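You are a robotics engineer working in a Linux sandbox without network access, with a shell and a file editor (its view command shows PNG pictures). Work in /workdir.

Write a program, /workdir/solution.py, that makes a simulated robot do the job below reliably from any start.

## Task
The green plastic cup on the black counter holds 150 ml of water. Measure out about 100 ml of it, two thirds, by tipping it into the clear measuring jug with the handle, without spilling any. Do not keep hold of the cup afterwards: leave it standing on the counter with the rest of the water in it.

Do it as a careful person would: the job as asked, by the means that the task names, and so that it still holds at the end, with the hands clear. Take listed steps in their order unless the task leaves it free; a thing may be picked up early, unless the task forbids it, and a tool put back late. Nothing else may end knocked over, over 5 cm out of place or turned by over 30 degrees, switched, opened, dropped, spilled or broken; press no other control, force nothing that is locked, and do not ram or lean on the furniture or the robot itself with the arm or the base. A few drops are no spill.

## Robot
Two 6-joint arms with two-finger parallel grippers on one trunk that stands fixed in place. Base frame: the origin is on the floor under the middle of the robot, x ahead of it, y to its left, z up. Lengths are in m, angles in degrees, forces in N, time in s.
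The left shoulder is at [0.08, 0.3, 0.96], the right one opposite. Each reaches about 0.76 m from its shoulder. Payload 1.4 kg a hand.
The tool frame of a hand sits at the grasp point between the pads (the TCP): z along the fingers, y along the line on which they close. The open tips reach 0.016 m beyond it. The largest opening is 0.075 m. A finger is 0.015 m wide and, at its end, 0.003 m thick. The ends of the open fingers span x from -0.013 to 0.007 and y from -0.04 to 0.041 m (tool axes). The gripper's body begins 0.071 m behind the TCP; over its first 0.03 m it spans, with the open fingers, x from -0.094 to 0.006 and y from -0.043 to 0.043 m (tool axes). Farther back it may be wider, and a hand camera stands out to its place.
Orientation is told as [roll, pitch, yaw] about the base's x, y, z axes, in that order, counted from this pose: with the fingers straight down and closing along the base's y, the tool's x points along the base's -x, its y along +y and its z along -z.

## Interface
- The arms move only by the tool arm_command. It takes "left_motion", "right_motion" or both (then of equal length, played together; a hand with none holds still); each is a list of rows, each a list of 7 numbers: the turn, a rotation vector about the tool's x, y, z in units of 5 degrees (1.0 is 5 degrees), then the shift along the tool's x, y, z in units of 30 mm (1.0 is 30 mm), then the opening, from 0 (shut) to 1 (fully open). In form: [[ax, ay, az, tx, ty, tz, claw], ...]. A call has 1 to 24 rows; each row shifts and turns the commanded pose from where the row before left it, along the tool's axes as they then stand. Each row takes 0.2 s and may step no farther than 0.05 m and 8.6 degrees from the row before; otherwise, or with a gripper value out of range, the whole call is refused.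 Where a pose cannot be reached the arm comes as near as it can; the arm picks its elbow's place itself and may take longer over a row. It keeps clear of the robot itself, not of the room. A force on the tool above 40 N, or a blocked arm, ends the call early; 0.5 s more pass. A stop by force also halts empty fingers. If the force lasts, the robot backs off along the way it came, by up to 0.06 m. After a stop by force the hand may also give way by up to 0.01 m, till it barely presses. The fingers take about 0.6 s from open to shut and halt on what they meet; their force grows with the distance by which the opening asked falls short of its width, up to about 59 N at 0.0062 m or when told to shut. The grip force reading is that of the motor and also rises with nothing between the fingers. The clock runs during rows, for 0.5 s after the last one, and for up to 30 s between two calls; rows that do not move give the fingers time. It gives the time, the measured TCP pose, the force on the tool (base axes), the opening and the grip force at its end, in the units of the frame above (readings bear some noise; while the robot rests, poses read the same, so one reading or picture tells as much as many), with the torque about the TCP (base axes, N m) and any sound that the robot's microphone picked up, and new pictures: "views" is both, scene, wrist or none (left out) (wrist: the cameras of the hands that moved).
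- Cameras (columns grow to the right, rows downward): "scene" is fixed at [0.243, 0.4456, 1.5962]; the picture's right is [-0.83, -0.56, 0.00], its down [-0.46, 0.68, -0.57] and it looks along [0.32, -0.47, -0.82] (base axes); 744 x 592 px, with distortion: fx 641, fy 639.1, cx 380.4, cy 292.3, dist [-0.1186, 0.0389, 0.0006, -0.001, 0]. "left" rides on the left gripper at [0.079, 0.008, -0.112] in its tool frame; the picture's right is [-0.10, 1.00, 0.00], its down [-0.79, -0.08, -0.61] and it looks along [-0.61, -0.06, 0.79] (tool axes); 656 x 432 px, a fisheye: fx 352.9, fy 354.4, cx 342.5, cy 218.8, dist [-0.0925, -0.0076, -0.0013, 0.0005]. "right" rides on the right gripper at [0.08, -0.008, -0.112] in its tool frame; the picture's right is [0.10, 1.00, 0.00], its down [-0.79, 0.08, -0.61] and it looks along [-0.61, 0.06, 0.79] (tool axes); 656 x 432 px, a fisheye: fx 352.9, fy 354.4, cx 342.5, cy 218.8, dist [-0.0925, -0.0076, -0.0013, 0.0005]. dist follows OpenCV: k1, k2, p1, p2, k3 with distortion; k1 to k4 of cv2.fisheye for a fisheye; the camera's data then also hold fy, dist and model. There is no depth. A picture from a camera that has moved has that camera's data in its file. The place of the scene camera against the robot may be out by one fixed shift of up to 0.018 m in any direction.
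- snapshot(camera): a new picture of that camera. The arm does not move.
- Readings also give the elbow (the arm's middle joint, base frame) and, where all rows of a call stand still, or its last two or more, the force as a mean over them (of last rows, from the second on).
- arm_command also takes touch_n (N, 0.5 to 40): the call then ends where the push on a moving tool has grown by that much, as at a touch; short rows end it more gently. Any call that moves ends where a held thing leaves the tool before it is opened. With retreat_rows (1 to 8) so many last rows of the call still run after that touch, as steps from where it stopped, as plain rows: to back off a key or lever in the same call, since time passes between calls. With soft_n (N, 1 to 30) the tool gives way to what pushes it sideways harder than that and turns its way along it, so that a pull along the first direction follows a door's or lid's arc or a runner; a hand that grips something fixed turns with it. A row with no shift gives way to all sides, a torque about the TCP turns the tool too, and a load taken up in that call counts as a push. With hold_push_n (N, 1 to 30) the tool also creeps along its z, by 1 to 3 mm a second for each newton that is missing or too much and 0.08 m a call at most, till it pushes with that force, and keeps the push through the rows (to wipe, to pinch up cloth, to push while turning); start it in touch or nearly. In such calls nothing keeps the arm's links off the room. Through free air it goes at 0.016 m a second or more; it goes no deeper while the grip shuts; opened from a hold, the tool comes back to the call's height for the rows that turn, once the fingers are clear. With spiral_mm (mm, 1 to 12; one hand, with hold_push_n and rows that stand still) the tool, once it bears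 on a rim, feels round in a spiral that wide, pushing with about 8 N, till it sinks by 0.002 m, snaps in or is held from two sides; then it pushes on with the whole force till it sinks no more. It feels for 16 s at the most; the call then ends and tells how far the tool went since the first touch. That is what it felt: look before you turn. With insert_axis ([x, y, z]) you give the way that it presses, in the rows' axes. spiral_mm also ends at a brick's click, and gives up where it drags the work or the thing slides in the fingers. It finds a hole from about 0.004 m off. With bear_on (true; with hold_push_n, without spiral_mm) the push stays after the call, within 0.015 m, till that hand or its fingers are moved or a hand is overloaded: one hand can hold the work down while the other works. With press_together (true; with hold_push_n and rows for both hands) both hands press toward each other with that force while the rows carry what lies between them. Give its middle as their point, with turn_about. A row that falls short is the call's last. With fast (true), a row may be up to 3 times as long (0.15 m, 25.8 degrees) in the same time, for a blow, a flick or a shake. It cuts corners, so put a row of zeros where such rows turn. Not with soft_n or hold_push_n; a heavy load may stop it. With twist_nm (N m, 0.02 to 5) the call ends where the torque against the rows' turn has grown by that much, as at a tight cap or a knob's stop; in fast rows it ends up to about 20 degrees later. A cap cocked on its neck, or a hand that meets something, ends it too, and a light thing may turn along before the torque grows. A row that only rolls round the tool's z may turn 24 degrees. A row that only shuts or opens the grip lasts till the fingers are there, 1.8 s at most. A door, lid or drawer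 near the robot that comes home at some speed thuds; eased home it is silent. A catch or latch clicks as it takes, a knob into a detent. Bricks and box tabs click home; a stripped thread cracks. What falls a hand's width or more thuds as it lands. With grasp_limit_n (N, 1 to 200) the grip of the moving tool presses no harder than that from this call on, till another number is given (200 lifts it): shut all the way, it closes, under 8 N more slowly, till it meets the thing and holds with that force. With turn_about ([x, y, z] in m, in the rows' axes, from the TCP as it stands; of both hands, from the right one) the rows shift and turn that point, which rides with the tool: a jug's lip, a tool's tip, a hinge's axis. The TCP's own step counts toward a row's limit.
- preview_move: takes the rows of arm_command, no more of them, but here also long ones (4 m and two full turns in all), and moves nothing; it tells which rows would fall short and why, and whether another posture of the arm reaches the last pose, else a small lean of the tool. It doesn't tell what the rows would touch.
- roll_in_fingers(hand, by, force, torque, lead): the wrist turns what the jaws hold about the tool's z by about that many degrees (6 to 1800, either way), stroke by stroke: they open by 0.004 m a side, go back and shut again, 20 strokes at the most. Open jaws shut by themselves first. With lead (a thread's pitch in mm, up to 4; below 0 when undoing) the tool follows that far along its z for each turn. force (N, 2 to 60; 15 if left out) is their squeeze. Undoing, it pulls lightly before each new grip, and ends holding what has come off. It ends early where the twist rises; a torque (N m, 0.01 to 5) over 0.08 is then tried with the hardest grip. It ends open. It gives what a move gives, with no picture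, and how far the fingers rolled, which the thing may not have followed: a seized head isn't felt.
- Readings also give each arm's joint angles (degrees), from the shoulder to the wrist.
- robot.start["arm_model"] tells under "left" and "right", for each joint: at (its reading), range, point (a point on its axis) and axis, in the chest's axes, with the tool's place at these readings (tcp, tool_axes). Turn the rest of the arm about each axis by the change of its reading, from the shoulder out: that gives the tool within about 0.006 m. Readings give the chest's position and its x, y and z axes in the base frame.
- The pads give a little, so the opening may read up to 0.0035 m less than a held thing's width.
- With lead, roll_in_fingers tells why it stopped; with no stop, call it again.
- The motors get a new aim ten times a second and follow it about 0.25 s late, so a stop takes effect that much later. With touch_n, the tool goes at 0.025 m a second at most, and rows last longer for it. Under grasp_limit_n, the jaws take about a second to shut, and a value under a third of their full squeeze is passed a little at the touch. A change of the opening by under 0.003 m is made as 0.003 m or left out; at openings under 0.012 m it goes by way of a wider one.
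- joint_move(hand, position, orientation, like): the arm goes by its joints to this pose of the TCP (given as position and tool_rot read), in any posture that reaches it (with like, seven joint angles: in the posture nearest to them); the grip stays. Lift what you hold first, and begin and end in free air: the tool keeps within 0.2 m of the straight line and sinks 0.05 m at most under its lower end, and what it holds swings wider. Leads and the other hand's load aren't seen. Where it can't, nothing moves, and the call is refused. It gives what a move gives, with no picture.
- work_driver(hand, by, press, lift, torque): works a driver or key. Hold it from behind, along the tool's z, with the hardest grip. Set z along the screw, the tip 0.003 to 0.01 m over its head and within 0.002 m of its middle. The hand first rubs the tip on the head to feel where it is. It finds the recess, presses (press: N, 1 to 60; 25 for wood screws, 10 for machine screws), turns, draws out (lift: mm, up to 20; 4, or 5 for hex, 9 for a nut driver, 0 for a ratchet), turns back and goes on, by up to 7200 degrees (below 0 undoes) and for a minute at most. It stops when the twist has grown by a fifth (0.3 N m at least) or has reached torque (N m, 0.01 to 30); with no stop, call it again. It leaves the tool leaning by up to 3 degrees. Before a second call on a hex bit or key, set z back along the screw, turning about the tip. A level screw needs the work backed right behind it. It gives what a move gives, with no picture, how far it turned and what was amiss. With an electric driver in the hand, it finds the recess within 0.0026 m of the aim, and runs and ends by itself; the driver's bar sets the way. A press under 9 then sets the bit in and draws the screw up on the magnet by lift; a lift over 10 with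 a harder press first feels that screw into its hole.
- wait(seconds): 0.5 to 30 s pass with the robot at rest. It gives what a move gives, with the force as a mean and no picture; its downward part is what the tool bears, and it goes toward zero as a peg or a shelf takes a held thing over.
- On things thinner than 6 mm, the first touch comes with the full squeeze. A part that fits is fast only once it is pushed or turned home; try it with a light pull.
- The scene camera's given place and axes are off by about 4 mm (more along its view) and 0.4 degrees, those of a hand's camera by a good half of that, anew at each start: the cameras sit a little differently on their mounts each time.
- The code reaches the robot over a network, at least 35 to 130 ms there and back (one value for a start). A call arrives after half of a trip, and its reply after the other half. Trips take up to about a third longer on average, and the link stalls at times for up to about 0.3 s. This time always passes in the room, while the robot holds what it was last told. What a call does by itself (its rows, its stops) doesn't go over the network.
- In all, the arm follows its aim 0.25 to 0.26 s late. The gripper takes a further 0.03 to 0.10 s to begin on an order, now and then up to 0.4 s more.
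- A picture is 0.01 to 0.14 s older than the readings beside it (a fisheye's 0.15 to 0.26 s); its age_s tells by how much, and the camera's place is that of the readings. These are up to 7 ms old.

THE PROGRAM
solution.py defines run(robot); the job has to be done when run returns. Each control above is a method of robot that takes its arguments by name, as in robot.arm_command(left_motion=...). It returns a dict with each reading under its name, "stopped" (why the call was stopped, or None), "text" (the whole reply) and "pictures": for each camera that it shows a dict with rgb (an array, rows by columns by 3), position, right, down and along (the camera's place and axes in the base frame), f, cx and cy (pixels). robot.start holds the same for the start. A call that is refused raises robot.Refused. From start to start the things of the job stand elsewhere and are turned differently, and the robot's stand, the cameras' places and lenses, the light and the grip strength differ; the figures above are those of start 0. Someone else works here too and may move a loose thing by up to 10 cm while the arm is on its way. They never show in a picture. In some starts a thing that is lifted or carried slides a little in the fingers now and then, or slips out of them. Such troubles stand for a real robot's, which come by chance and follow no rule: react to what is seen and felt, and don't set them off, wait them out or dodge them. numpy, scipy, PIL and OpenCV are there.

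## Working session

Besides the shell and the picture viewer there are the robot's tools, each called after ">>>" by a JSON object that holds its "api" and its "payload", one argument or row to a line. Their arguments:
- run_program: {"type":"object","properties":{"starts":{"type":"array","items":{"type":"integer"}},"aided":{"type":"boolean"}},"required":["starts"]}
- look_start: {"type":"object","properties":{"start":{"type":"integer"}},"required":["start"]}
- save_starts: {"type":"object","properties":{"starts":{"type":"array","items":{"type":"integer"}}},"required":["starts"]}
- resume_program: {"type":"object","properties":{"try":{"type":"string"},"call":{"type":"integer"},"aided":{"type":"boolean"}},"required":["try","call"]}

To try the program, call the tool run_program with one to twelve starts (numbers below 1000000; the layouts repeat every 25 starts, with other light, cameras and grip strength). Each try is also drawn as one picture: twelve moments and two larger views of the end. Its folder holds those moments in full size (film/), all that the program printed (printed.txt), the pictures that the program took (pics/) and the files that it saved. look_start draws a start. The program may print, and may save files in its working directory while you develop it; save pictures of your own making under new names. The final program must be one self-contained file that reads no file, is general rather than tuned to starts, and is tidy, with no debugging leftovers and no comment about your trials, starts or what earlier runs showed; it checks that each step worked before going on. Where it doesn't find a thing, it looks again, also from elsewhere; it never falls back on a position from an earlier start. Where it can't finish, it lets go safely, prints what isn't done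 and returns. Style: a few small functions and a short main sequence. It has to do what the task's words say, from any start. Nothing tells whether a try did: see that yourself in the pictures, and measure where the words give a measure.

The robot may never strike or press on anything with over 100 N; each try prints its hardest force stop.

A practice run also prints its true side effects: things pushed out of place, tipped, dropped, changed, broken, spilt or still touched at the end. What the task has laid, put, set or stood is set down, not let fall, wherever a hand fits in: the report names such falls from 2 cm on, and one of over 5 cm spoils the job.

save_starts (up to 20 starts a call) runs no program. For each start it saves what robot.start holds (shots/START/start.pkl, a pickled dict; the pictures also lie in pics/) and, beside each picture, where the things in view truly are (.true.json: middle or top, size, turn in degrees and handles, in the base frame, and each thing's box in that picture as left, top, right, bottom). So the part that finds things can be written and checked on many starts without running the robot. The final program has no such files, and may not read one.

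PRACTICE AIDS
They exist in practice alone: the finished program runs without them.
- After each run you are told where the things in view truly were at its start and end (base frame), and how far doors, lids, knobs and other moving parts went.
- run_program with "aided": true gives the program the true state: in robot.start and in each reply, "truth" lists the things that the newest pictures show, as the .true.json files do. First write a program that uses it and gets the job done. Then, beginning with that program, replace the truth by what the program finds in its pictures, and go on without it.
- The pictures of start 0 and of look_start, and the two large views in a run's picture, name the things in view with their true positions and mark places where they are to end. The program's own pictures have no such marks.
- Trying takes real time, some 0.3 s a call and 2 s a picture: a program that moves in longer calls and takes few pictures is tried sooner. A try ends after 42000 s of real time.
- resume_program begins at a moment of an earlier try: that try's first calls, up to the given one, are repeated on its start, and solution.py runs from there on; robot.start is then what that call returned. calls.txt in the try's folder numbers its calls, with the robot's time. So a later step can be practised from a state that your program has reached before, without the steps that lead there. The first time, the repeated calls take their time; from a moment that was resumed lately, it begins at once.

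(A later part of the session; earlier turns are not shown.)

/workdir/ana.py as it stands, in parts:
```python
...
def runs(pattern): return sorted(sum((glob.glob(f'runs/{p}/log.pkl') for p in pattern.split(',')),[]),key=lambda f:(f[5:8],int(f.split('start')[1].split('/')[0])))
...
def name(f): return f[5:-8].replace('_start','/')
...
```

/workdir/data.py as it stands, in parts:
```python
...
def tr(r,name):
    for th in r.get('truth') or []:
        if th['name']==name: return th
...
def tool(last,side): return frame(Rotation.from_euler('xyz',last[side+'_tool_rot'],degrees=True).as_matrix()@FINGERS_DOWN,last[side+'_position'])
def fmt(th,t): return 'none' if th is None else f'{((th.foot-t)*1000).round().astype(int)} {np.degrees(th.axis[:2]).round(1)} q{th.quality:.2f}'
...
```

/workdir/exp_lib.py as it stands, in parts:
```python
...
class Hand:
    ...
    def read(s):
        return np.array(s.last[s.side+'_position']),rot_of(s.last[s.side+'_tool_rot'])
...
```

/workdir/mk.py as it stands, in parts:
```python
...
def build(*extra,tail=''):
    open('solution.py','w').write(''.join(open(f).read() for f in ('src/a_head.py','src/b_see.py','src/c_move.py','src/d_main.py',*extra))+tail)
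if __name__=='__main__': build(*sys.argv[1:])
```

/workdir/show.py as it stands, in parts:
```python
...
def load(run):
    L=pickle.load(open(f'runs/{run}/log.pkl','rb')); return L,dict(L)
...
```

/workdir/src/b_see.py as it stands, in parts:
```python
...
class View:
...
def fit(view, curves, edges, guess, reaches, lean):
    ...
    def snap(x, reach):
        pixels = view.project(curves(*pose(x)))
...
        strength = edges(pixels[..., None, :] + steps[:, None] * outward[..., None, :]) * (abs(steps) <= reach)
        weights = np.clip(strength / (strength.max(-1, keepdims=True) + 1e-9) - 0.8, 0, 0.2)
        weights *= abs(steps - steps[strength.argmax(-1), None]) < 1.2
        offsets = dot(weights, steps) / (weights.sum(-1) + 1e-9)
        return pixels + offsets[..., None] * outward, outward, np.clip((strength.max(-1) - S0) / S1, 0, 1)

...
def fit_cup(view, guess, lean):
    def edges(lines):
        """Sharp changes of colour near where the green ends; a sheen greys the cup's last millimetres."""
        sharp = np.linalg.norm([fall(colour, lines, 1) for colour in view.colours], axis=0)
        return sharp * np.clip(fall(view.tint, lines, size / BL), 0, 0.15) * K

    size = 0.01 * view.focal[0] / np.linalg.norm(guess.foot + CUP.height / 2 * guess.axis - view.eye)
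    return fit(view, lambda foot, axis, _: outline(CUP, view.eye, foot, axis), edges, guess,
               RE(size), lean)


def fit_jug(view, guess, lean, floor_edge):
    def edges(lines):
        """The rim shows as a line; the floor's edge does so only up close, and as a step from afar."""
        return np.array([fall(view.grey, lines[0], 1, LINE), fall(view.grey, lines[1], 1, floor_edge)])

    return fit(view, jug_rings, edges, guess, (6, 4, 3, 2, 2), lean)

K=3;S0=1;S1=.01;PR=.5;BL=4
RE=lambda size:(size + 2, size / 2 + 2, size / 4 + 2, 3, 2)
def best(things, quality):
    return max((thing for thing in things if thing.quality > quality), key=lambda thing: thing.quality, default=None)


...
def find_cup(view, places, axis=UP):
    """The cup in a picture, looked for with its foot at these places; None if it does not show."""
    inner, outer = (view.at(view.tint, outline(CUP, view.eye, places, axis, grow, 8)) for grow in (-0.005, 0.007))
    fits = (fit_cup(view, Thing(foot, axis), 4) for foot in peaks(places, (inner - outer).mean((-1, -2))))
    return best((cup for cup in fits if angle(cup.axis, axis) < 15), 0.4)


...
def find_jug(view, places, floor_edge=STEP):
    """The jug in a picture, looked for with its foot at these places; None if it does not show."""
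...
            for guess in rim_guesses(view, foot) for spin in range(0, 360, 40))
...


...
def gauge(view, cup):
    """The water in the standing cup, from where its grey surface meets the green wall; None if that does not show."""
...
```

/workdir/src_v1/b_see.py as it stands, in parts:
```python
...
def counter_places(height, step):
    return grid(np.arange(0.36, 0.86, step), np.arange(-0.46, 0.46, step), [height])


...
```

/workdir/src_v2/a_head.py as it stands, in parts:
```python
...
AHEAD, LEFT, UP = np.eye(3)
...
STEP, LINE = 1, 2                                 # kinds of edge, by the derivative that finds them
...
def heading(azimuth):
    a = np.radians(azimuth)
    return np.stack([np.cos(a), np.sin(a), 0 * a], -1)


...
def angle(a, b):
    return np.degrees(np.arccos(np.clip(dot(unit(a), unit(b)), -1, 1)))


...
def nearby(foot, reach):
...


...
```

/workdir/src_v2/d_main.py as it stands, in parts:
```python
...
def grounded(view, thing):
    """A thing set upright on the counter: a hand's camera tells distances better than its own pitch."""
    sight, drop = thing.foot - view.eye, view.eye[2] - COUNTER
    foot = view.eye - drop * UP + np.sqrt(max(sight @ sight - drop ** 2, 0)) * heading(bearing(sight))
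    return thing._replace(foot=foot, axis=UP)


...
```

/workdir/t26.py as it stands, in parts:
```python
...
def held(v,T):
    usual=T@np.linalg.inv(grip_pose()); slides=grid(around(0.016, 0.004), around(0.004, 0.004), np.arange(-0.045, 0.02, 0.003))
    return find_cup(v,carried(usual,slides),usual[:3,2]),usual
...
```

```bash
cd /workdir; python - <<'E'
s=open('src/b_see.py').read()
s=s.replace("(strength.max(-1) - S0) / S1","(strength.max(-1) - 1) / 3").replace("PR * x","2 * x").replace("RE(size)","(size + 2, size / 2 + 2, size / 4 + 2, 3, 2)").replace("size / BL), 0, 0.15) * K","size / 4), 0, 0.15) * 3")
s=s.replace(s[s.index("K=3;"):s.index("def best")],"\n")
s=s.replace("if angle(cup.axis, axis) < 15), 0.4)","if angle(cup.axis, axis) < 15), 0.33)")
open('src/b_see.py','w').write(s)
E
cat > t27.py <<'E'
exec(open('t26.py').read().split("if __name__=='__main__'")[0])
def pics(pattern,tags):
    for f in runs(pattern):
        L=pickle.load(open(f,'rb')); last=c=j=None
        for k,(t,r) in enumerate(L):
            c=tr(r,'plastic cup') or c; j=tr(r,'measuring jug') or j
            if t=='start': continue
            if 'camera' not in r['args']: last=r; continue
            side=r['args']['camera']
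            if t in tags and side!='scene':
                yield name(f),t,r['pictures'][side],tool(last,side),c,j and np.array(j['centre'])-0.0135*heading(j['yaw'])-0.072*UP,j and j['yaw'],side
mode=sys.argv[2] if len(sys.argv)>2 else ''
if mode=='tilt':
    E=[]
    for run,t,p,T,c,jf,yaw,side in pics(sys.argv[1],('sight','ready','pour')):
        v=View(p); cup,_=held(v,T)
        if t=='sight': jug=J=find_jug(v,nearby(jf+[.01,-.02,0],.12),LINE)
        else: jug=J and fit_jug(v,J,1,LINE)
        if not jug: print(run,t,'none'); continue
        e=angle(cup.axis,jug.axis)-c['tilt']; E.append((t=='sight',e))
        print(run,t,side,'jug',fmt(jug,jf),'err %.1f'%e,'with sight axis %.1f'%(angle(cup.axis,J.axis)-c['tilt']))
    E=np.array(E); print([(E[E[:,0]==k,1].mean().round(2),E[E[:,0]==k,1].std().round(2)) for k in (1,0)])
if mode=='cup':
    prev=None
    for run,t,p,T,c,jf,yaw,side in pics(sys.argv[1],('take','in12','in0.06','in0.03','in0.004','peek')):
        v=View(p); cf=np.array(c['centre'])-.05*UP
        cup=find_cup(v,counter_places() if t=='peek' else nearby(cf,.03))
        if run!=prev: print('\n'+run,end=' ')
        prev=run; print(fmt(cup,cf),'%.0f'%gauge(v,cup) if t=='peek' else '',end=' | ')
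if mode=='survey':
    prev=None
    for run,t,p,T,c,jf,yaw,side in pics(sys.argv[1],('survey_left','survey_right','locate')):
        v=View(p); cf=np.array(c['centre'])-.05*UP
        if run!=prev: print('\n'+run,end=' '); k=0
        prev=run; k+=1
        if t=='locate' and k%2!=(k//4)%2: continue
        cup=find_cup(v,counter_places()); jug=find_jug(v,counter_places())
        print(side[0],fmt(cup and grounded(v,cup),cf),fmt(jug and grounded(v,jug),jf),end=' | ')
E
export OMP_NUM_THREADS=1; P='008*,009*,010*'
(python t27.py $P tilt; python t27.py $P cup) > o1.txt 2>&1 & python t27.py $P survey 2>&1 | sed 's/ *0\] \[0. 0.\]/]/g' > o2.txt; wait; cat o1.txt o2.txt | sed 's/  */ /g'
```

```text
008/0 sight left jug [ -4 11 -12] [ 3.8 -1.7] q0.85 err -1.0 with sight axis -1.0
008/0 ready left jug [ -1 11 -10] [ 3.7 -1.7] q0.73 err -0.9 with sight axis -1.0
008/5 sight right jug [12 21 18] [-2.8 -3.6] q0.71 err -0.9 with sight axis -0.9
008/5 ready right jug [ 7 19 16] [-2.4 -3.9] q0.61 err -0.3 with sight axis -0.8
009/3 sight left jug [4 1 0] [0.3 0.1] q0.77 err -1.6 with sight axis -1.6
009/3 ready left jug [ 3 1 -1] [0.4 0.2] q0.66 err -0.7 with sight axis -0.8
009/4 sight right jug [ 3 10 9] [-0.2 -1.9] q0.93 err -0.2 with sight axis -0.2
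009/4 ready right jug [ 2 10 8] [ 0.1 -2.1] q0.78 err 0.0 with sight axis -0.3
009/6 sight right jug [11 0 8] [-2.7 1.2] q0.82 err 0.4 with sight axis 0.4
009/6 ready right jug [8 3 8] [-2.5 0.9] q0.70 err 0.1 with sight axis -0.3
009/7 sight right jug [8 6 8] [-0.9 -1. ] q0.77 err 0.4 with sight axis 0.4
009/7 ready right jug [6 5 8] [-0.8 -1.1] q0.72 err 0.3 with sight axis 0.3
009/12 sight left jug [-14 -7 -12] [4.3 1. ] q0.76 err -0.9 with sight axis -0.9
009/12 ready left jug [-10 -3 -13] [4.4 0.8] q0.63 err -0.2 with sight axis 0.1
009/15 sight left jug [ 0 -11 7] [0.4 2.5] q0.88 err -0.0 with sight axis -0.0
009/15 ready left jug [ 0 -9 5] [0.6 2.9] q0.61 err -0.7 with sight axis -1.1
009/18 sight right jug [13 16 17] [-2.5 -2.7] q0.84 err -0.6 with sight axis -0.6
009/18 ready right jug [ 7 14 14] [-2.3 -2.9] q0.70 err -0.2 with sight axis -0.4
009/20 sight left jug [ 9 -8 13] [-2.2 1.4] q0.85 err -0.4 with sight axis -0.4
009/20 ready left jug [ 6 -10 11] [-1.9 1.9] q0.65 err -0.1 with sight axis -0.5
009/22 sight left jug [5 5 4] [-0.7 -1.1] q0.75 err 0.5 with sight axis 0.5
009/22 ready left jug [3 3 5] [-0.7 -0.7] q0.66 err 0.0 with sight axis -0.4
009/24 sight right jug [ 4 21 15] [-0.7 -3.6] q0.93 err -0.3 with sight axis -0.3
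009/24 ready right jug [-1 19 12] [-0.4 -4. ] q0.69 err -0.2 with sight axis -0.7
009/34 sight left jug [-1 11 -9] [ 1.2 -3. ] q0.82 err -0.3 with sight axis -0.3
009/34 ready left jug [ 0 11 -7] [ 1.3 -2.9] q0.75 err -0.9 with sight axis -1.1
010/0 sight none
010/0 sight left jug [ -2 11 -10] [ 3.8 -1.7] q0.82 err -0.4 with sight axis -0.4
010/0 pour left jug [-1 12 -8] [ 3.7 -1.8] q0.63 err -0.1 with sight axis 0.0
010/2 sight right jug [ 4 -6 -4] [1. 2.1] q0.83 err -0.8 with sight axis -0.8
010/2 pour right jug [ 5 -4 0] [0.5 2.1] q0.76 err -0.3 with sight axis -0.1
010/3 sight left jug [3 1 0] [ 0.5 -0. ] q0.71 err 0.4 with sight axis 0.4
010/3 pour left jug [3 0 0] [0.3 0.3] q0.62 err 0.2 with sight axis -0.2
010/5 sight right jug [12 19 15] [-2.7 -3.1] q0.79 err -0.9 with sight axis -0.9
010/5 pour right jug [ 8 19 17] [-2.7 -3.7] q0.57 err -1.2 with sight axis -1.8
010/8 sight left jug [13 5 11] [-3.3 -1.4] q0.82 err -0.5 with sight axis -0.5
010/8 pour left jug [ 8 1 14] [-3. -0.6] q0.66 err -0.5 with sight axis -1.3
010/11 sight right jug [-4 15 9] [ 0.6 -3.1] q0.92 err -0.8 with sight axis -0.8
010/11 pour right jug [-6 11 6] [ 0.9 -3.2] q0.73 err -0.7 with sight axis -0.9
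010/12 sight left jug [-14 -8 -12] [4.4 1. ] q0.78 err -0.1 with sight axis -0.1
010/12 pour left jug [-10 -2 -12] [4.4 0.7] q0.62 err 0.2 with sight axis 0.6
010/15 sight right jug [14 16 17] [-2.7 -2.8] q0.80 err -0.5 with sight axis -0.5
010/15 pour right jug [10 17 15] [-2.4 -3.3] q0.69 err -0.2 with sight axis -0.7
[(np.float64(-0.4), np.float64(0.53)), (np.float64(-0.3), np.float64(0.41))]

008/0 [ 6 8 -11] [ 1.7 -1.8] q0.86 150 | [ 15 8 -17] [ 2. -2.] q0.90 | [ 14 6 -12] [ 2.5 -2.3] q0.70 | [ 15 7 -10] [ 3.3 -2.8] q0.73 | 
008/5 [11 5 15] [-3.6 -2.8] q0.99 151 | [ 3 0 18] [-3.4 -2.2] q0.89 | [ 3 1 16] [-4.1 -2.3] q0.84 | [ 2 1 14] [-3.6 -2.2] q0.82 | 
009/1 [ -8 -1 -16] [ 3.2 -2.9] q0.97 151 | [ 2 1 -17] [ 3.8 -3. ] q0.88 | [ 3 1 -14] [ 3.3 -3.3] q0.79 | [ 2 1 -11] [ 4.7 -3.4] q0.72 | [ 3 2 -9] [ 2.8 -3.5] q0.56 | 
009/3 [ 1 -6 4] [0.4 1.8] q0.85 152 | [ 5 -4 2] [-0.4 2.7] q0.79 | [ 4 -5 3] [-0.2 2.6] q0.66 | [ 3 -3 3] [1.8 0.5] q0.78 | [ 3 -3 3] [1.3 1. ] q0.60 | 
009/4 [5 5 1] [-1.1 -1.8] q0.92 151 | [6 1 4] [-0.6 -1.3] q0.86 | [ 5 -1 4] [-1.1 -1.5] q0.77 | [ 4 -2 4] [-0.8 -1.2] q0.75 | [ 3 -2 4] [-0.7 -1.4] q0.52 | 
009/6 [11 0 10] [-3. 0.7] q0.90 151 | [ 6 1 11] [-2.2 1.6] q0.83 | [ 5 4 10] [-3.2 1.4] q0.70 | [ 5 3 10] [-2.3 1.6] q0.82 | [4 1 8] [-2.3 1.7] q0.50 | 
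009/7 [6 3 5] [-1.1 -1.3] q0.82 151 | [ 7 -3 3] [-0.2 -1. ] q0.84 | [ 6 -2 3] [-1. -1.2] q0.77 | [5 0 3] [-0.7 -1.2] q0.69 | [4 2 3] [-0.6 -1.2] q0.56 | 
009/12 [ -3 15 -18] [ 3.5 -1.3] q0.94 151 | [ 7 9 -25] [ 3.5 -1.5] q0.88 | [ 7 10 -18] [ 3.9 -1.5] q0.67 | [ 8 10 -16] [ 5.8 -2.2] q0.72 | [ 11 7 -19] [ 3.7 -0.9] q0.38 | 
009/15 [ -6 -10 6] [1.7 3.9] q0.89 152 | [-1 -6 4] [1.4 3.7] q0.93 | [ 1 -4 4] [1.4 3.9] q0.86 | [-1 -2 5] [2.3 3.3] q0.79 | [-1 -1 5] [1.9 3.5] q0.65 | 
009/18 [ 6 9 15] [-3. -3.9] q0.95 151 | [ 3 -2 10] [-1.1 -2.5] q0.70 | [ 1 2 12] [-0.3 -2. ] q0.80 | [-1 4 11] [-0.3 -2.4] q0.74 | [-3 5 11] [-0.5 -2.9] q0.55 | 
009/20 [ 2 -18 16] [-1.5 3.7] q0.91 152 | [ -1 -11 11] [-0.8 4. ] q0.89 | [ 0 -9 12] [-1.7 4.2] q0.84 | [-1 -8 11] [-1.2 4. ] q0.84 | [-1 -8 11] [-1.3 4. ] q0.62 | 
009/22 [-1 -4 9] [-1.4 1.2] q0.83 151 | [ 3 -2 9] [-1. 1.2] q0.75 | [-1 -4 10] [-0.6 1. ] q0.78 | [-2 -6 9] [-0.1 0.8] q0.77 | [-4 -9 9] [-0.4 1.1] q0.65 | 
009/24 [0 9 8] [-1.6 -4.5] q0.89 151 | [ 0 -2 10] [-1. -4.3] q0.89 | [-1 1 8] [-1. -4.7] q0.82 | [-2 6 9] [-1.3 -4.7] q0.77 | [-4 6 9] [-0.6 -4.8] q0.65 | 
009/34 [ 8 7 -2] [-0.7 -1.8] q0.80 151 | [ 9 4 -9] [-0.6 -1.8] q0.93 | [ 7 2 -7] [ 0.5 -2.5] q0.62 | [ 7 3 -6] [ 0.8 -2.7] q0.74 | [ 10 -1 -16] [-2.1 -0.9] q0.41 | 
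010/0 [ 5 8 -10] [ 1.8 -1.8] q0.88 151 | [ 16 8 -15] [ 1.5 -1.7] q0.79 | [ 15 7 -12] [ 2.1 -2.3] q0.80 | [ 16 7 -10] [ 0.9 -1.6] q0.59 | [14 6 -7] [ 2.9 -2.5] q0.49 | [ 5 8 -9] [ 1.8 -1.8] q0.88 63 | 
010/2 [ 2 -5 -3] [0.5 1. ] q0.90 150 | [ 10 -4 -10] [2.9 1.8] q0.76 | [ 9 2 -9] [1.9 1.1] q0.84 | [ 9 4 -5] [1.7 1.2] q0.74 | [ 8 4 -5] [-0.1 -0.2] q0.42 | [ 2 -3 -3] [0.4 1. ] q0.90 61 | 
010/3 [ 4 -8 6] [0.1 1.9] q0.90 152 | [ 4 -4 1] [-0.3 2.4] q0.78 | [ 5 -4 3] [-0.3 2.5] q0.70 | [ 2 -4 3] [1.4 0.6] q0.72 | [ 1 -5 3] [1.6 0.8] q0.52 | [ 1 -6 5] [0.4 1.8] q0.78 62 | 
010/5 [11 6 14] [-3.7 -2.9] q0.88 152 | [ 4 -2 19] [-3.3 -2. ] q0.86 | [ 3 4 16] [-3.9 -2.3] q0.85 | [ 1 4 14] [-3.9 -2.3] q0.73 | [ 0 4 12] [-2.7 -2.2] q0.41 | [10 5 13] [-3.6 -2.7] q0.84 55 | 
010/8 [ 4 -16 23] [-3.1 2.4] q0.82 152 | [ 1 -12 23] [-4.3 2.8] q0.77 | [ -2 -13 23] [-3.7 2.1] q0.69 | [ -5 -12 19] [-1.4 0.9] q0.74 | [ -5 -12 18] [-2.7 1.9] q0.46 | [ 4 -16 23] [-3.2 2.4] q0.82 46 | 
010/11 [-1 9 1] [-0.5 -3.8] q0.94 152 | [-1 2 1] [ 0. -3.4] q0.86 | [-1 2 2] [-0.4 -3.7] q0.83 | [-2 3 2] [ 0.1 -3.9] q0.82 | none | [-1 8 -1] [-0.3 -3.8] q0.85 47 | 
010/12 [ -3 15 -17] [ 3.5 -1.3] q0.96 151 | [ 7 10 -23] [ 3.2 -1.3] q0.84 | [ 7 10 -18] [ 3.7 -1.2] q0.64 | [ 8 10 -15] [ 5.1 -2. ] q0.61 | none | [ -2 12 -15] [ 3.4 -1.1] q0.95 68 | 
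010/15 [11 13 13] [-3.1 -3.2] q0.88 151 | [ 5 5 17] [-3. -2.3] q0.93 | [ 4 6 15] [-3.3 -2.6] q0.90 | [ 3 6 13] [-3. -2.5] q0.83 | none | [13 13 14] [-3.4 -3.2] q0.85 64 | 
008/0 r [11 -8] q1.00 [20 -5] q0.68 | l [-7 -4] q0.96 [18 2] q0.63 | 
008/5 r [8 4] q0.85 [18 -4] q0.72 | l [40 11] q0.78 [14 1] q0.82 | 
009/1 r [ 5 -4] q0.97 [16 7] q0.74 | l [25 14] q0.79 [10 0] q0.74 | 
009/3 r [4 1] q0.98 [ 3 12] q0.78 | l [1 8] q0.93 [12 1] q0.68 | 
009/4 r [7 9] q0.91 [6 7] q0.76 | l [ 4 -7] q0.88 none | 
009/6 r [11 5] q0.86 [10 7] q0.63 | l [ -6 -10] q0.85 [ 10 -14] q0.64 | 
009/7 r [ 5 -6] q0.86 [12 -7] q0.61 | l [-19 -8] q0.85 [-11 -13] q0.59 | 
009/12 r [-3 5] q0.97 [12 6] q0.74 | l [-24 -4] q0.97 [-2 -1] q0.63 | 
009/15 r [4 9] q0.99 [ 4 -1] q0.61 | l [-5 7] q0.94 [ 1 -10] q0.68 | 
009/18 r [ -2 -16] q0.94 [ 15 -18] q0.64 | l [ 15 -16] q0.67 none | 
009/20 r [-11 20] q1.00 [-11 17] q0.86 | l [-1 5] q0.85 [ 3 -8] q0.77 | 
009/22 r [-2 21] q0.97 [ 184 -249] q0.57 | l [14 19] q0.69 [ 2 15] q0.71 | 
009/24 r [-1 -9] q0.93 [22 -4] q0.78 | l [-11 -8] q0.72 [ 7 -9] q0.79 | 
009/34 r [-6 -3] q0.97 [12 -5] q0.78 | l [-2 -1] q0.90 [11 4] q0.70 | 
010/0 l [-8 -6] q0.98 [16 0] q0.68 | r none [ 16 -10] q0.65 | r [ 13 -10] q0.99 none | l [-7 -2] q0.98 none | l [-7 -2] q0.95 none | 
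010/2 l [-35 -6] q0.80 [-15 -14] q0.76 | r [ 5 -20] q0.88 none | r [ 6 -21] q0.91 [ 21 -11] q0.61 | l [-33 -3] q0.85 [-16 -11] q0.61 | 
010/3 l [1 8] q0.97 [9 0] q0.65 | r [4 0] q0.95 none | r [5 0] q0.96 [10 17] q0.65 | l [ 3 10] q0.99 none | 
010/5 l [40 9] q0.75 [14 0] q0.80 | r [7 4] q0.85 [17 -5] q0.67 | r [8 4] q0.86 [19 -3] q0.68 | l [32 17] q0.81 [12 -1] q0.68 | 
010/8 l [-5 9] q0.98 [-2 2] q0.66 | r [ 5 -20] q0.97 none | r [ 5 -21] q0.96 [ 28 -12] q0.61 | l [-1 10] q0.97 [0 5] q0.64 | 
010/11 l [11 -7] q0.88 [ 8 -4] q0.66 | r [-2 7] q0.89 [5 3] q0.61 | r [0 7] q0.88 [7 3] q0.61 | l [16 -6] q0.85 [ 7 -2] q0.62 | 
010/12 l [-23 -5] q0.97 [ 2 -3] q0.68 | r [-3 4] q0.98 none | r [-3 6] q0.98 [10 5] q0.60 | l [-24 0] q0.98 [-20 0] q0.57 | 
010/15 l [-4 6] q0.95 [ 1 -10] q0.69 | r [4 7] q0.98 none | r [4 7] q0.97 none | l [-4 6] q0.94 [ 2 -11] q0.62 | l [-9 -5] q0.83 [ -3 -16] q0.68 | 
```

```bash
cd /workdir && ls && cat src/a_head.py && cat src/b_see.py
```

```text
ana.py
data.py
dev_log.py
dev_wrap.py
exp1.py
exp2.py
exp3.py
exp4.py
exp5.py
exp_lib.py
kin.py
lay.py
mk.py
mont.py
o1.txt
o17.txt
o2.txt
pics
runs
shots
show.py
solution.py
src
src_v1
src_v2
start0
t1.py
t10.py
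t11.py
t12.py
t13.py
t14.py
t15.py
t16.py
t17.py
t18.py
t19.py
t2.py
t20.py
t21.py
t22.py
t23.py
t24.py
t25.py
t26.py
t27.py
t3.py
t4.py
t5.py
t6.py
t7.py
t8.py
t9.py
v
vis.py
"""Measure out 100 ml of the water in the green cup into the measuring jug.

The hands' cameras find the cup and the jug and gauge the water. One hand takes the cup
from the side; its camera sets the cup's lip over the jug and tells the cup's true tilt,
which decides how much runs out. The pour is brisk, as a trickle would run down the cup.
Lengths are in m, angles in degrees, volumes in ml; poses are 4 x 4 matrices.
"""
from collections import namedtuple

import numpy as np
from scipy.ndimage import gaussian_filter, gaussian_filter1d, map_coordinates, maximum_filter
from scipy.optimize import least_squares
from scipy.spatial.transform import Rotation

AHEAD, LEFT, UP = np.eye(3)
FINGERS_DOWN = np.diag([-1.0, 1.0, -1.0])

Shape = namedtuple("Shape", "foot rim height floor")      # two outer radii and two heights
Thing = namedtuple("Thing", "foot axis spin quality", defaults=(UP, 0, 0))

COUNTER = 0.744                                   # rough height, where searches begin
CUP, CUP_WALL = Shape(0.029, 0.037, 0.100, 0.004), 0.002
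JUG, JUG_SPOUT, JUG_HANDLE = Shape(0.0486, 0.059, 0.145, 0.003), 0.012, 0.100
WANTED, LEEWAY = 100, 12

SHOULDER, UPPER_ARM, FOREARM, WRIST_LINK = 0.02, 0.264, 0.2523, 0.074
CROOK = np.radians(13.75)                         # the elbow's reading with the arm stretched
WRIST = np.array([-0.044, 0, -0.1663])            # in the tool's axes, as are the next two
CAMERA = np.array([0.08, 0, -0.112])
HAND = np.array([[x, side * y, z, radius] for side in (-1, 1) for x, y, z, radius in (
    (0, 0.038, 0.005, 0.012), (-0.03, 0.04, -0.04, 0.022), (-0.015, 0.055, -0.08, 0.022),
    (-0.075, 0.055, -0.08, 0.022), (0.08, 0.008, -0.112, 0.022), (-0.044, 0, -0.15, 0.05))])

GRIP_PITCH, GRIP_HEIGHT, GRIP_FORCE = 30, 0.048, 20
STANDOFF, LIFT = 0.12, 0.19
SURVEYS = (12, 62), (26, 52), (0, 70)             # the hands' swing and pitch when they look round

# The cup's lip past the jug's middle and away from the hand, and its heel above the jug's rim.
LEVEL_PLACE, SIGHT_PLACE, POUR_PLACE = np.array([(-0.075, 0.008, 0.05), (-0.035, 0.008, 0.06), (0.005, 0.008, 0.015)])
SIGHT_TILT, READY_TILT = 38, 44                   # no water runs out yet
STEP, LINE = 1, 2                                 # kinds of edge, by the derivative that finds them


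class Trouble(Exception):
    """A step did not work out."""


# ---------------------------------------------------------------- geometry

def unit(v):
    return v / (np.linalg.norm(v, axis=-1, keepdims=True) + 1e-12)


def dot(a, b):
    return (a * b).sum(-1)


def heading(azimuth):
    a = np.radians(azimuth)
    return np.stack([np.cos(a), np.sin(a), 0 * a], -1)


def bearing(v):
    return np.degrees(np.arctan2(v[..., 1], v[..., 0]))


def angle(a, b):
    return np.degrees(np.arccos(np.clip(dot(unit(a), unit(b)), -1, 1)))


def turn(axis, degrees):
    spin = np.multiply.outer(degrees, axis)
    return Rotation.from_rotvec(spin.reshape(-1, 3), degrees=True).as_matrix().reshape(spin.shape + (3,))


def align(a, b):
    """The least rotation that takes direction a to direction b."""
    return turn(unit(np.cross(a, b)), angle(a, b))


def frame(rot, place):
    pose = np.zeros(np.broadcast_shapes(np.shape(rot)[:-2], np.shape(place)[:-1]) + (4, 4))
    pose[..., :3, :3], pose[..., :3, 3], pose[..., 3, 3] = rot, place, 1
    return pose


def shifted(pose, by):
    return frame(pose[..., :3, :3], pose[..., :3, 3] + by)


def carried(pose, points):
    """Points given in a pose's axes, in the base frame."""
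    return points @ np.swapaxes(pose[..., :3, :3], -1, -2) + pose[..., None, :3, 3]


def grid(*axes):
    return np.stack(np.meshgrid(*axes, indexing="ij"), -1)


def around(reach, step):
    return np.arange(-round(reach / step), round(reach / step) + 1) * step


def nearby(foot, reach):
    return foot + grid(around(reach, 0.008), around(reach, 0.008), around(min(reach, 0.024), 0.008))


def counter_places():
    return grid(np.arange(0.36, 0.86, 0.007), np.arange(-0.46, 0.46, 0.007), [COUNTER])


def ring(centre, radius, count):
    return centre[..., None, :] + radius * heading(np.arange(count) * 360 / count)


def standing(thing, azimuth):
    """A thing's axes: z up through it, x toward an azimuth."""
    return frame(align(UP, thing.axis) @ turn(UP, azimuth), thing.foot)


# ---------------------------------------------------------------- seeing

class View:
    """A picture from a hand's fisheye camera."""

    def __init__(self, picture):
        self.eye = np.array(picture["position"], float)
        self.axes = Rotation.from_matrix([picture[k] for k in ("right", "down", "along")]).as_matrix()
        self.focal = np.array([picture["f"], picture["fy"]])
        self.centre = np.array([picture["cx"], picture["cy"]])
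        self.warp = [*picture["dist"][::-1], 1]
        rgb = gaussian_filter(picture["rgb"].astype(np.float32), (0.6, 0.6, 0))
        lit = rgb[(rgb.min(2) > 25) & (rgb.max(2) < 230)]
        rgb /= np.median(lit / lit[:, 1:2], 0)                   # the room is mostly grey
        self.colours, self.grey = np.moveaxis(rgb, 2, 0), rgb.mean(2)
        self.tint = np.clip((rgb[..., 1] - rgb[..., ::2].max(2)) / (self.grey + 8), 0, 0.4) / 0.4

    def project(self, points):
        seen = (points - self.eye) @ self.axes.T
        off_axis = np.minimum(np.arctan2(np.hypot(seen[..., :1], seen[..., 1:2]), seen[..., 2:]), 1.5)
        return unit(seen[..., :2]) * off_axis * np.polyval(self.warp, off_axis ** 2) * self.focal + self.centre

    def at(self, channel, points):
        return sample(channel, self.project(points))


def sample(channel, pixels):
    return map_coordinates(channel, [pixels[..., 1], pixels[..., 0]], order=1, mode="nearest")


def outline(shape, eye, foot, axis, grow=0.0, count=24):
    """A vessel's silhouette as seen from eye, in four pieces: side, foot, side, rim."""
    sight = eye - foot
    above = (sight @ axis)[..., None]
    near = sight - above * axis
    flare = (shape.rim - shape.foot) / shape.height
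    edge = np.arccos(np.clip((shape.foot + flare * above) / np.linalg.norm(near, axis=-1, keepdims=True), -1, 1))
    t = (np.arange(count) + 0.5) / count
    front, back = edge * (1 - 2 * t), edge + 2 * (np.pi - edge) * t
    arcs = np.stack([-edge + 0 * t, np.where(above > 0, -front, -back),
                     edge + 0 * t, np.where(above > shape.height, back, front)], -2)[..., None]
    rise = np.array([1 - t, 0 * t, t, 1 + 0 * t])[..., None]
    near = unit(near)[..., None, None, :]
    outward = np.cos(arcs) * near + np.sin(arcs) * np.cross(axis, near)
    return (foot[..., None, None, :] + (rise * (shape.height + 2 * grow) - grow) * axis
            + (shape.foot + grow + flare * shape.height * rise) * outward)


def jug_rings(foot, axis, spin, count=60):
    """The jug's rim, with its spout, and the edge of its floor."""
    azimuths = np.arange(count) * 360 / count - 180
    outward = heading(azimuths + spin) @ align(UP, axis).T
    rim = JUG.rim + JUG_SPOUT * np.exp(-(azimuths[:, None] / 17.4) ** 2)
    return foot + np.array([JUG.height * axis + rim * outward, JUG.floor * axis + JUG.foot * outward])


def fall(channel, lines, blur, edge=STEP):
    """How strongly a falling step or a bright line shows at each point of lines in a picture."""
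    return -(2 * blur) ** edge * gaussian_filter1d(sample(channel, lines), 2 * blur, order=edge)


def normals(pixels):
    """Outward normals of curves in a picture, whichever way they run."""
    across = unit(np.gradient(pixels, axis=-2))[..., ::-1] * [1, -1]
    return across * np.sign(dot(pixels - pixels.reshape(-1, 2).mean(0), across).sum(-1))[..., None, None]


def fit(view, curves, edges, guess, reaches, lean):
    """Fits a thing's curves to the edges in a picture; its axis may be about lean degrees off the guess.
    Edges are sought within each of the reaches in turn. Its quality is the share of the curves that lies on them."""
    sideways = align(UP, guess.axis)[:, :2] * np.radians(lean)

    def pose(x):
        return guess.foot + 0.02 * x[:3], unit(guess.axis + sideways @ x[3:5]), guess.spin + 20 * x[5]

    def snap(x, reach):
        pixels = view.project(curves(*pose(x)))
        outward, steps = normals(pixels), around(reach + 16, 0.5)
        strength = edges(pixels[..., None, :] + steps[:, None] * outward[..., None, :]) * (abs(steps) <= reach)
        weights = np.clip(strength / (strength.max(-1, keepdims=True) + 1e-9) - 0.8, 0, 0.2)
        weights *= abs(steps - steps[strength.argmax(-1), None]) < 1.2
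        offsets = dot(weights, steps) / (weights.sum(-1) + 1e-9)
        return pixels + offsets[..., None] * outward, outward, np.clip((strength.max(-1) - 1) / 3, 0, 1)

    def misses(x, found, outward, seen):
        return np.r_[(seen * dot(view.project(curves(*pose(x))) - found, outward)).ravel(), 2 * x]

    x = np.zeros(6)
    for reach in reaches:
        x = least_squares(misses, x, args=snap(x, reach), loss="cauchy", f_scale=max(0.5, reach / 4), max_nfev=15).x
    found, outward, seen = snap(x, 6)
    return Thing(*pose(x), np.mean((seen > 0) & (abs(misses(x, found, outward, 1)[:-6]) < 1).reshape(seen.shape)))


def fit_cup(view, guess, lean):
    def edges(lines):
        """Sharp changes of colour near where the green ends; a sheen greys the cup's last millimetres."""
        sharp = np.linalg.norm([fall(colour, lines, 1) for colour in view.colours], axis=0)
        return sharp * np.clip(fall(view.tint, lines, size / 4), 0, 0.15) * 3

    size = 0.01 * view.focal[0] / np.linalg.norm(guess.foot + CUP.height / 2 * guess.axis - view.eye)
    return fit(view, lambda foot, axis, _: outline(CUP, view.eye, foot, axis), edges, guess,
               (size + 2, size / 2 + 2, size / 4 + 2, 3, 2), lean)


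def fit_jug(view, guess, lean, floor_edge):
    def edges(lines):
        """The rim shows as a line; the floor's edge does so only up close, and as a step from afar."""
        return np.array([fall(view.grey, lines[0], 1, LINE), fall(view.grey, lines[1], 1, floor_edge)])

    return fit(view, jug_rings, edges, guess, (6, 4, 3, 2, 2), lean)


def best(things, quality):
    return max((thing for thing in things if thing.quality > quality), key=lambda thing: thing.quality, default=None)


def peaks(places, scores, count=4):
    top = scores == maximum_filter(scores, 7)
    return places[top][np.argsort(-scores[top])[:count]]


def find_cup(view, places, axis=UP):
    """The cup in a picture, looked for with its foot at these places; None if it does not show."""
    inner, outer = (view.at(view.tint, outline(CUP, view.eye, places, axis, grow, 8)) for grow in (-0.005, 0.007))
    fits = (fit_cup(view, Thing(foot, axis), 4) for foot in peaks(places, (inner - outer).mean((-1, -2))))
    return best((cup for cup in fits if angle(cup.axis, axis) < 15), 0.33)


def jug_scores(view, places):
    """How much each place looks like the jug's foot: an even, pale disc in a pale body."""
    def contrast(curves, most):
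        inner, outer = (view.at(view.grey, curves(grow)) for grow in (-0.007, 0.007))
        return np.clip((inner - outer) / (outer + 20), -most, most).mean(-1)

    disc = contrast(lambda grow: ring(places, JUG.foot + grow, 24), 0.15)
    body = contrast(lambda grow: outline(JUG, view.eye, places, UP, grow, 10)[..., :3, :, :], 0.25)
    floor = view.at(view.grey, np.concatenate([ring(places, radius, 12) for radius in (0.012, 0.025, 0.038)], -2))
    return disc + body.min(-1) - floor.std(-1) / (floor.mean(-1) + 20)


def rim_guesses(view, foot):
    """The two likeliest ways for the jug's rim to lie above a foot."""
    nudges = grid(around(0.021, 0.0015), around(0.021, 0.0015), [JUG.height]).reshape(-1, 3)
    guesses = []
    for base in foot + around(0.08, 0.02)[:, None] * (view.eye - foot):
        rim = view.project(ring(base + nudges, JUG.rim, 40))
        outward = 2 * normals(rim[0])
        beside = (sample(view.grey, rim - outward) + sample(view.grey, rim + outward)) / 2
        shine = np.clip(sample(view.grey, rim) - beside, -5, 5).mean(1)
        guesses.append(Thing(base, unit(nudges[shine.argmax()]), 0, shine.max()))
    return sorted(guesses, key=lambda guess: guess.quality)[-2:]


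def find_jug(view, places, floor_edge=STEP):
    """The jug in a picture, looked for with its foot at these places; None if it does not show."""
    fits = (fit_jug(view, guess._replace(spin=spin), 10, floor_edge) for foot in peaks(places, jug_scores(view, places))
            for guess in rim_guesses(view, foot) for spin in range(0, 360, 40))
    return best((jug for jug in fits if angle(jug.axis, UP) < 12 and abs(jug.foot[2] - COUNTER) < 0.07), 0.55)


def inner_radius(height):
    return CUP.foot - CUP_WALL + (CUP.rim - CUP.foot) * height / CUP.height


def volume_below(level, tilt=0.0):
    """What the tilted cup holds below a level, counted upward from the middle of its foot."""
    heights = np.linspace(CUP.floor, CUP.height, 400)
    radii, t = inner_radius(heights), np.radians(max(tilt, 0.5))
    chord = np.clip((heights * np.cos(t) - level) / np.sin(t) / radii, -1, 1)
    areas = radii ** 2 * (np.arccos(chord) - chord * np.sqrt(1 - chord ** 2))
    return 1e6 * areas.mean() * (CUP.height - CUP.floor)


def gauge(view, cup):
    """The water in the standing cup, from where its grey surface meets the green wall; None if that does not show."""
    levels = np.arange(CUP.floor, CUP.height - 0.015, 0.00025)
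    rot = align(UP, cup.axis)
    eye = (view.eye - cup.foot) @ rot
    wall = inner_radius(levels)[:, None, None] * heading(bearing(-eye) + around(50, 2)) + levels[:, None, None] * UP
    mouth = wall + (eye - wall) * (CUP.height - wall[..., 2:]) / (eye[2] - wall[..., 2:])
    shown = np.linalg.norm(mouth[..., :2], axis=-1) < CUP.rim - 0.005
    rise = gaussian_filter1d(view.at(view.tint, cup.foot + wall @ rot.T), 6, axis=0, order=1)
    steps = (rise * shown).sum(1) / np.maximum(shown.sum(1), 15)
    return volume_below(levels[steps.argmax()]) if steps.max() > 0.01 else None
```

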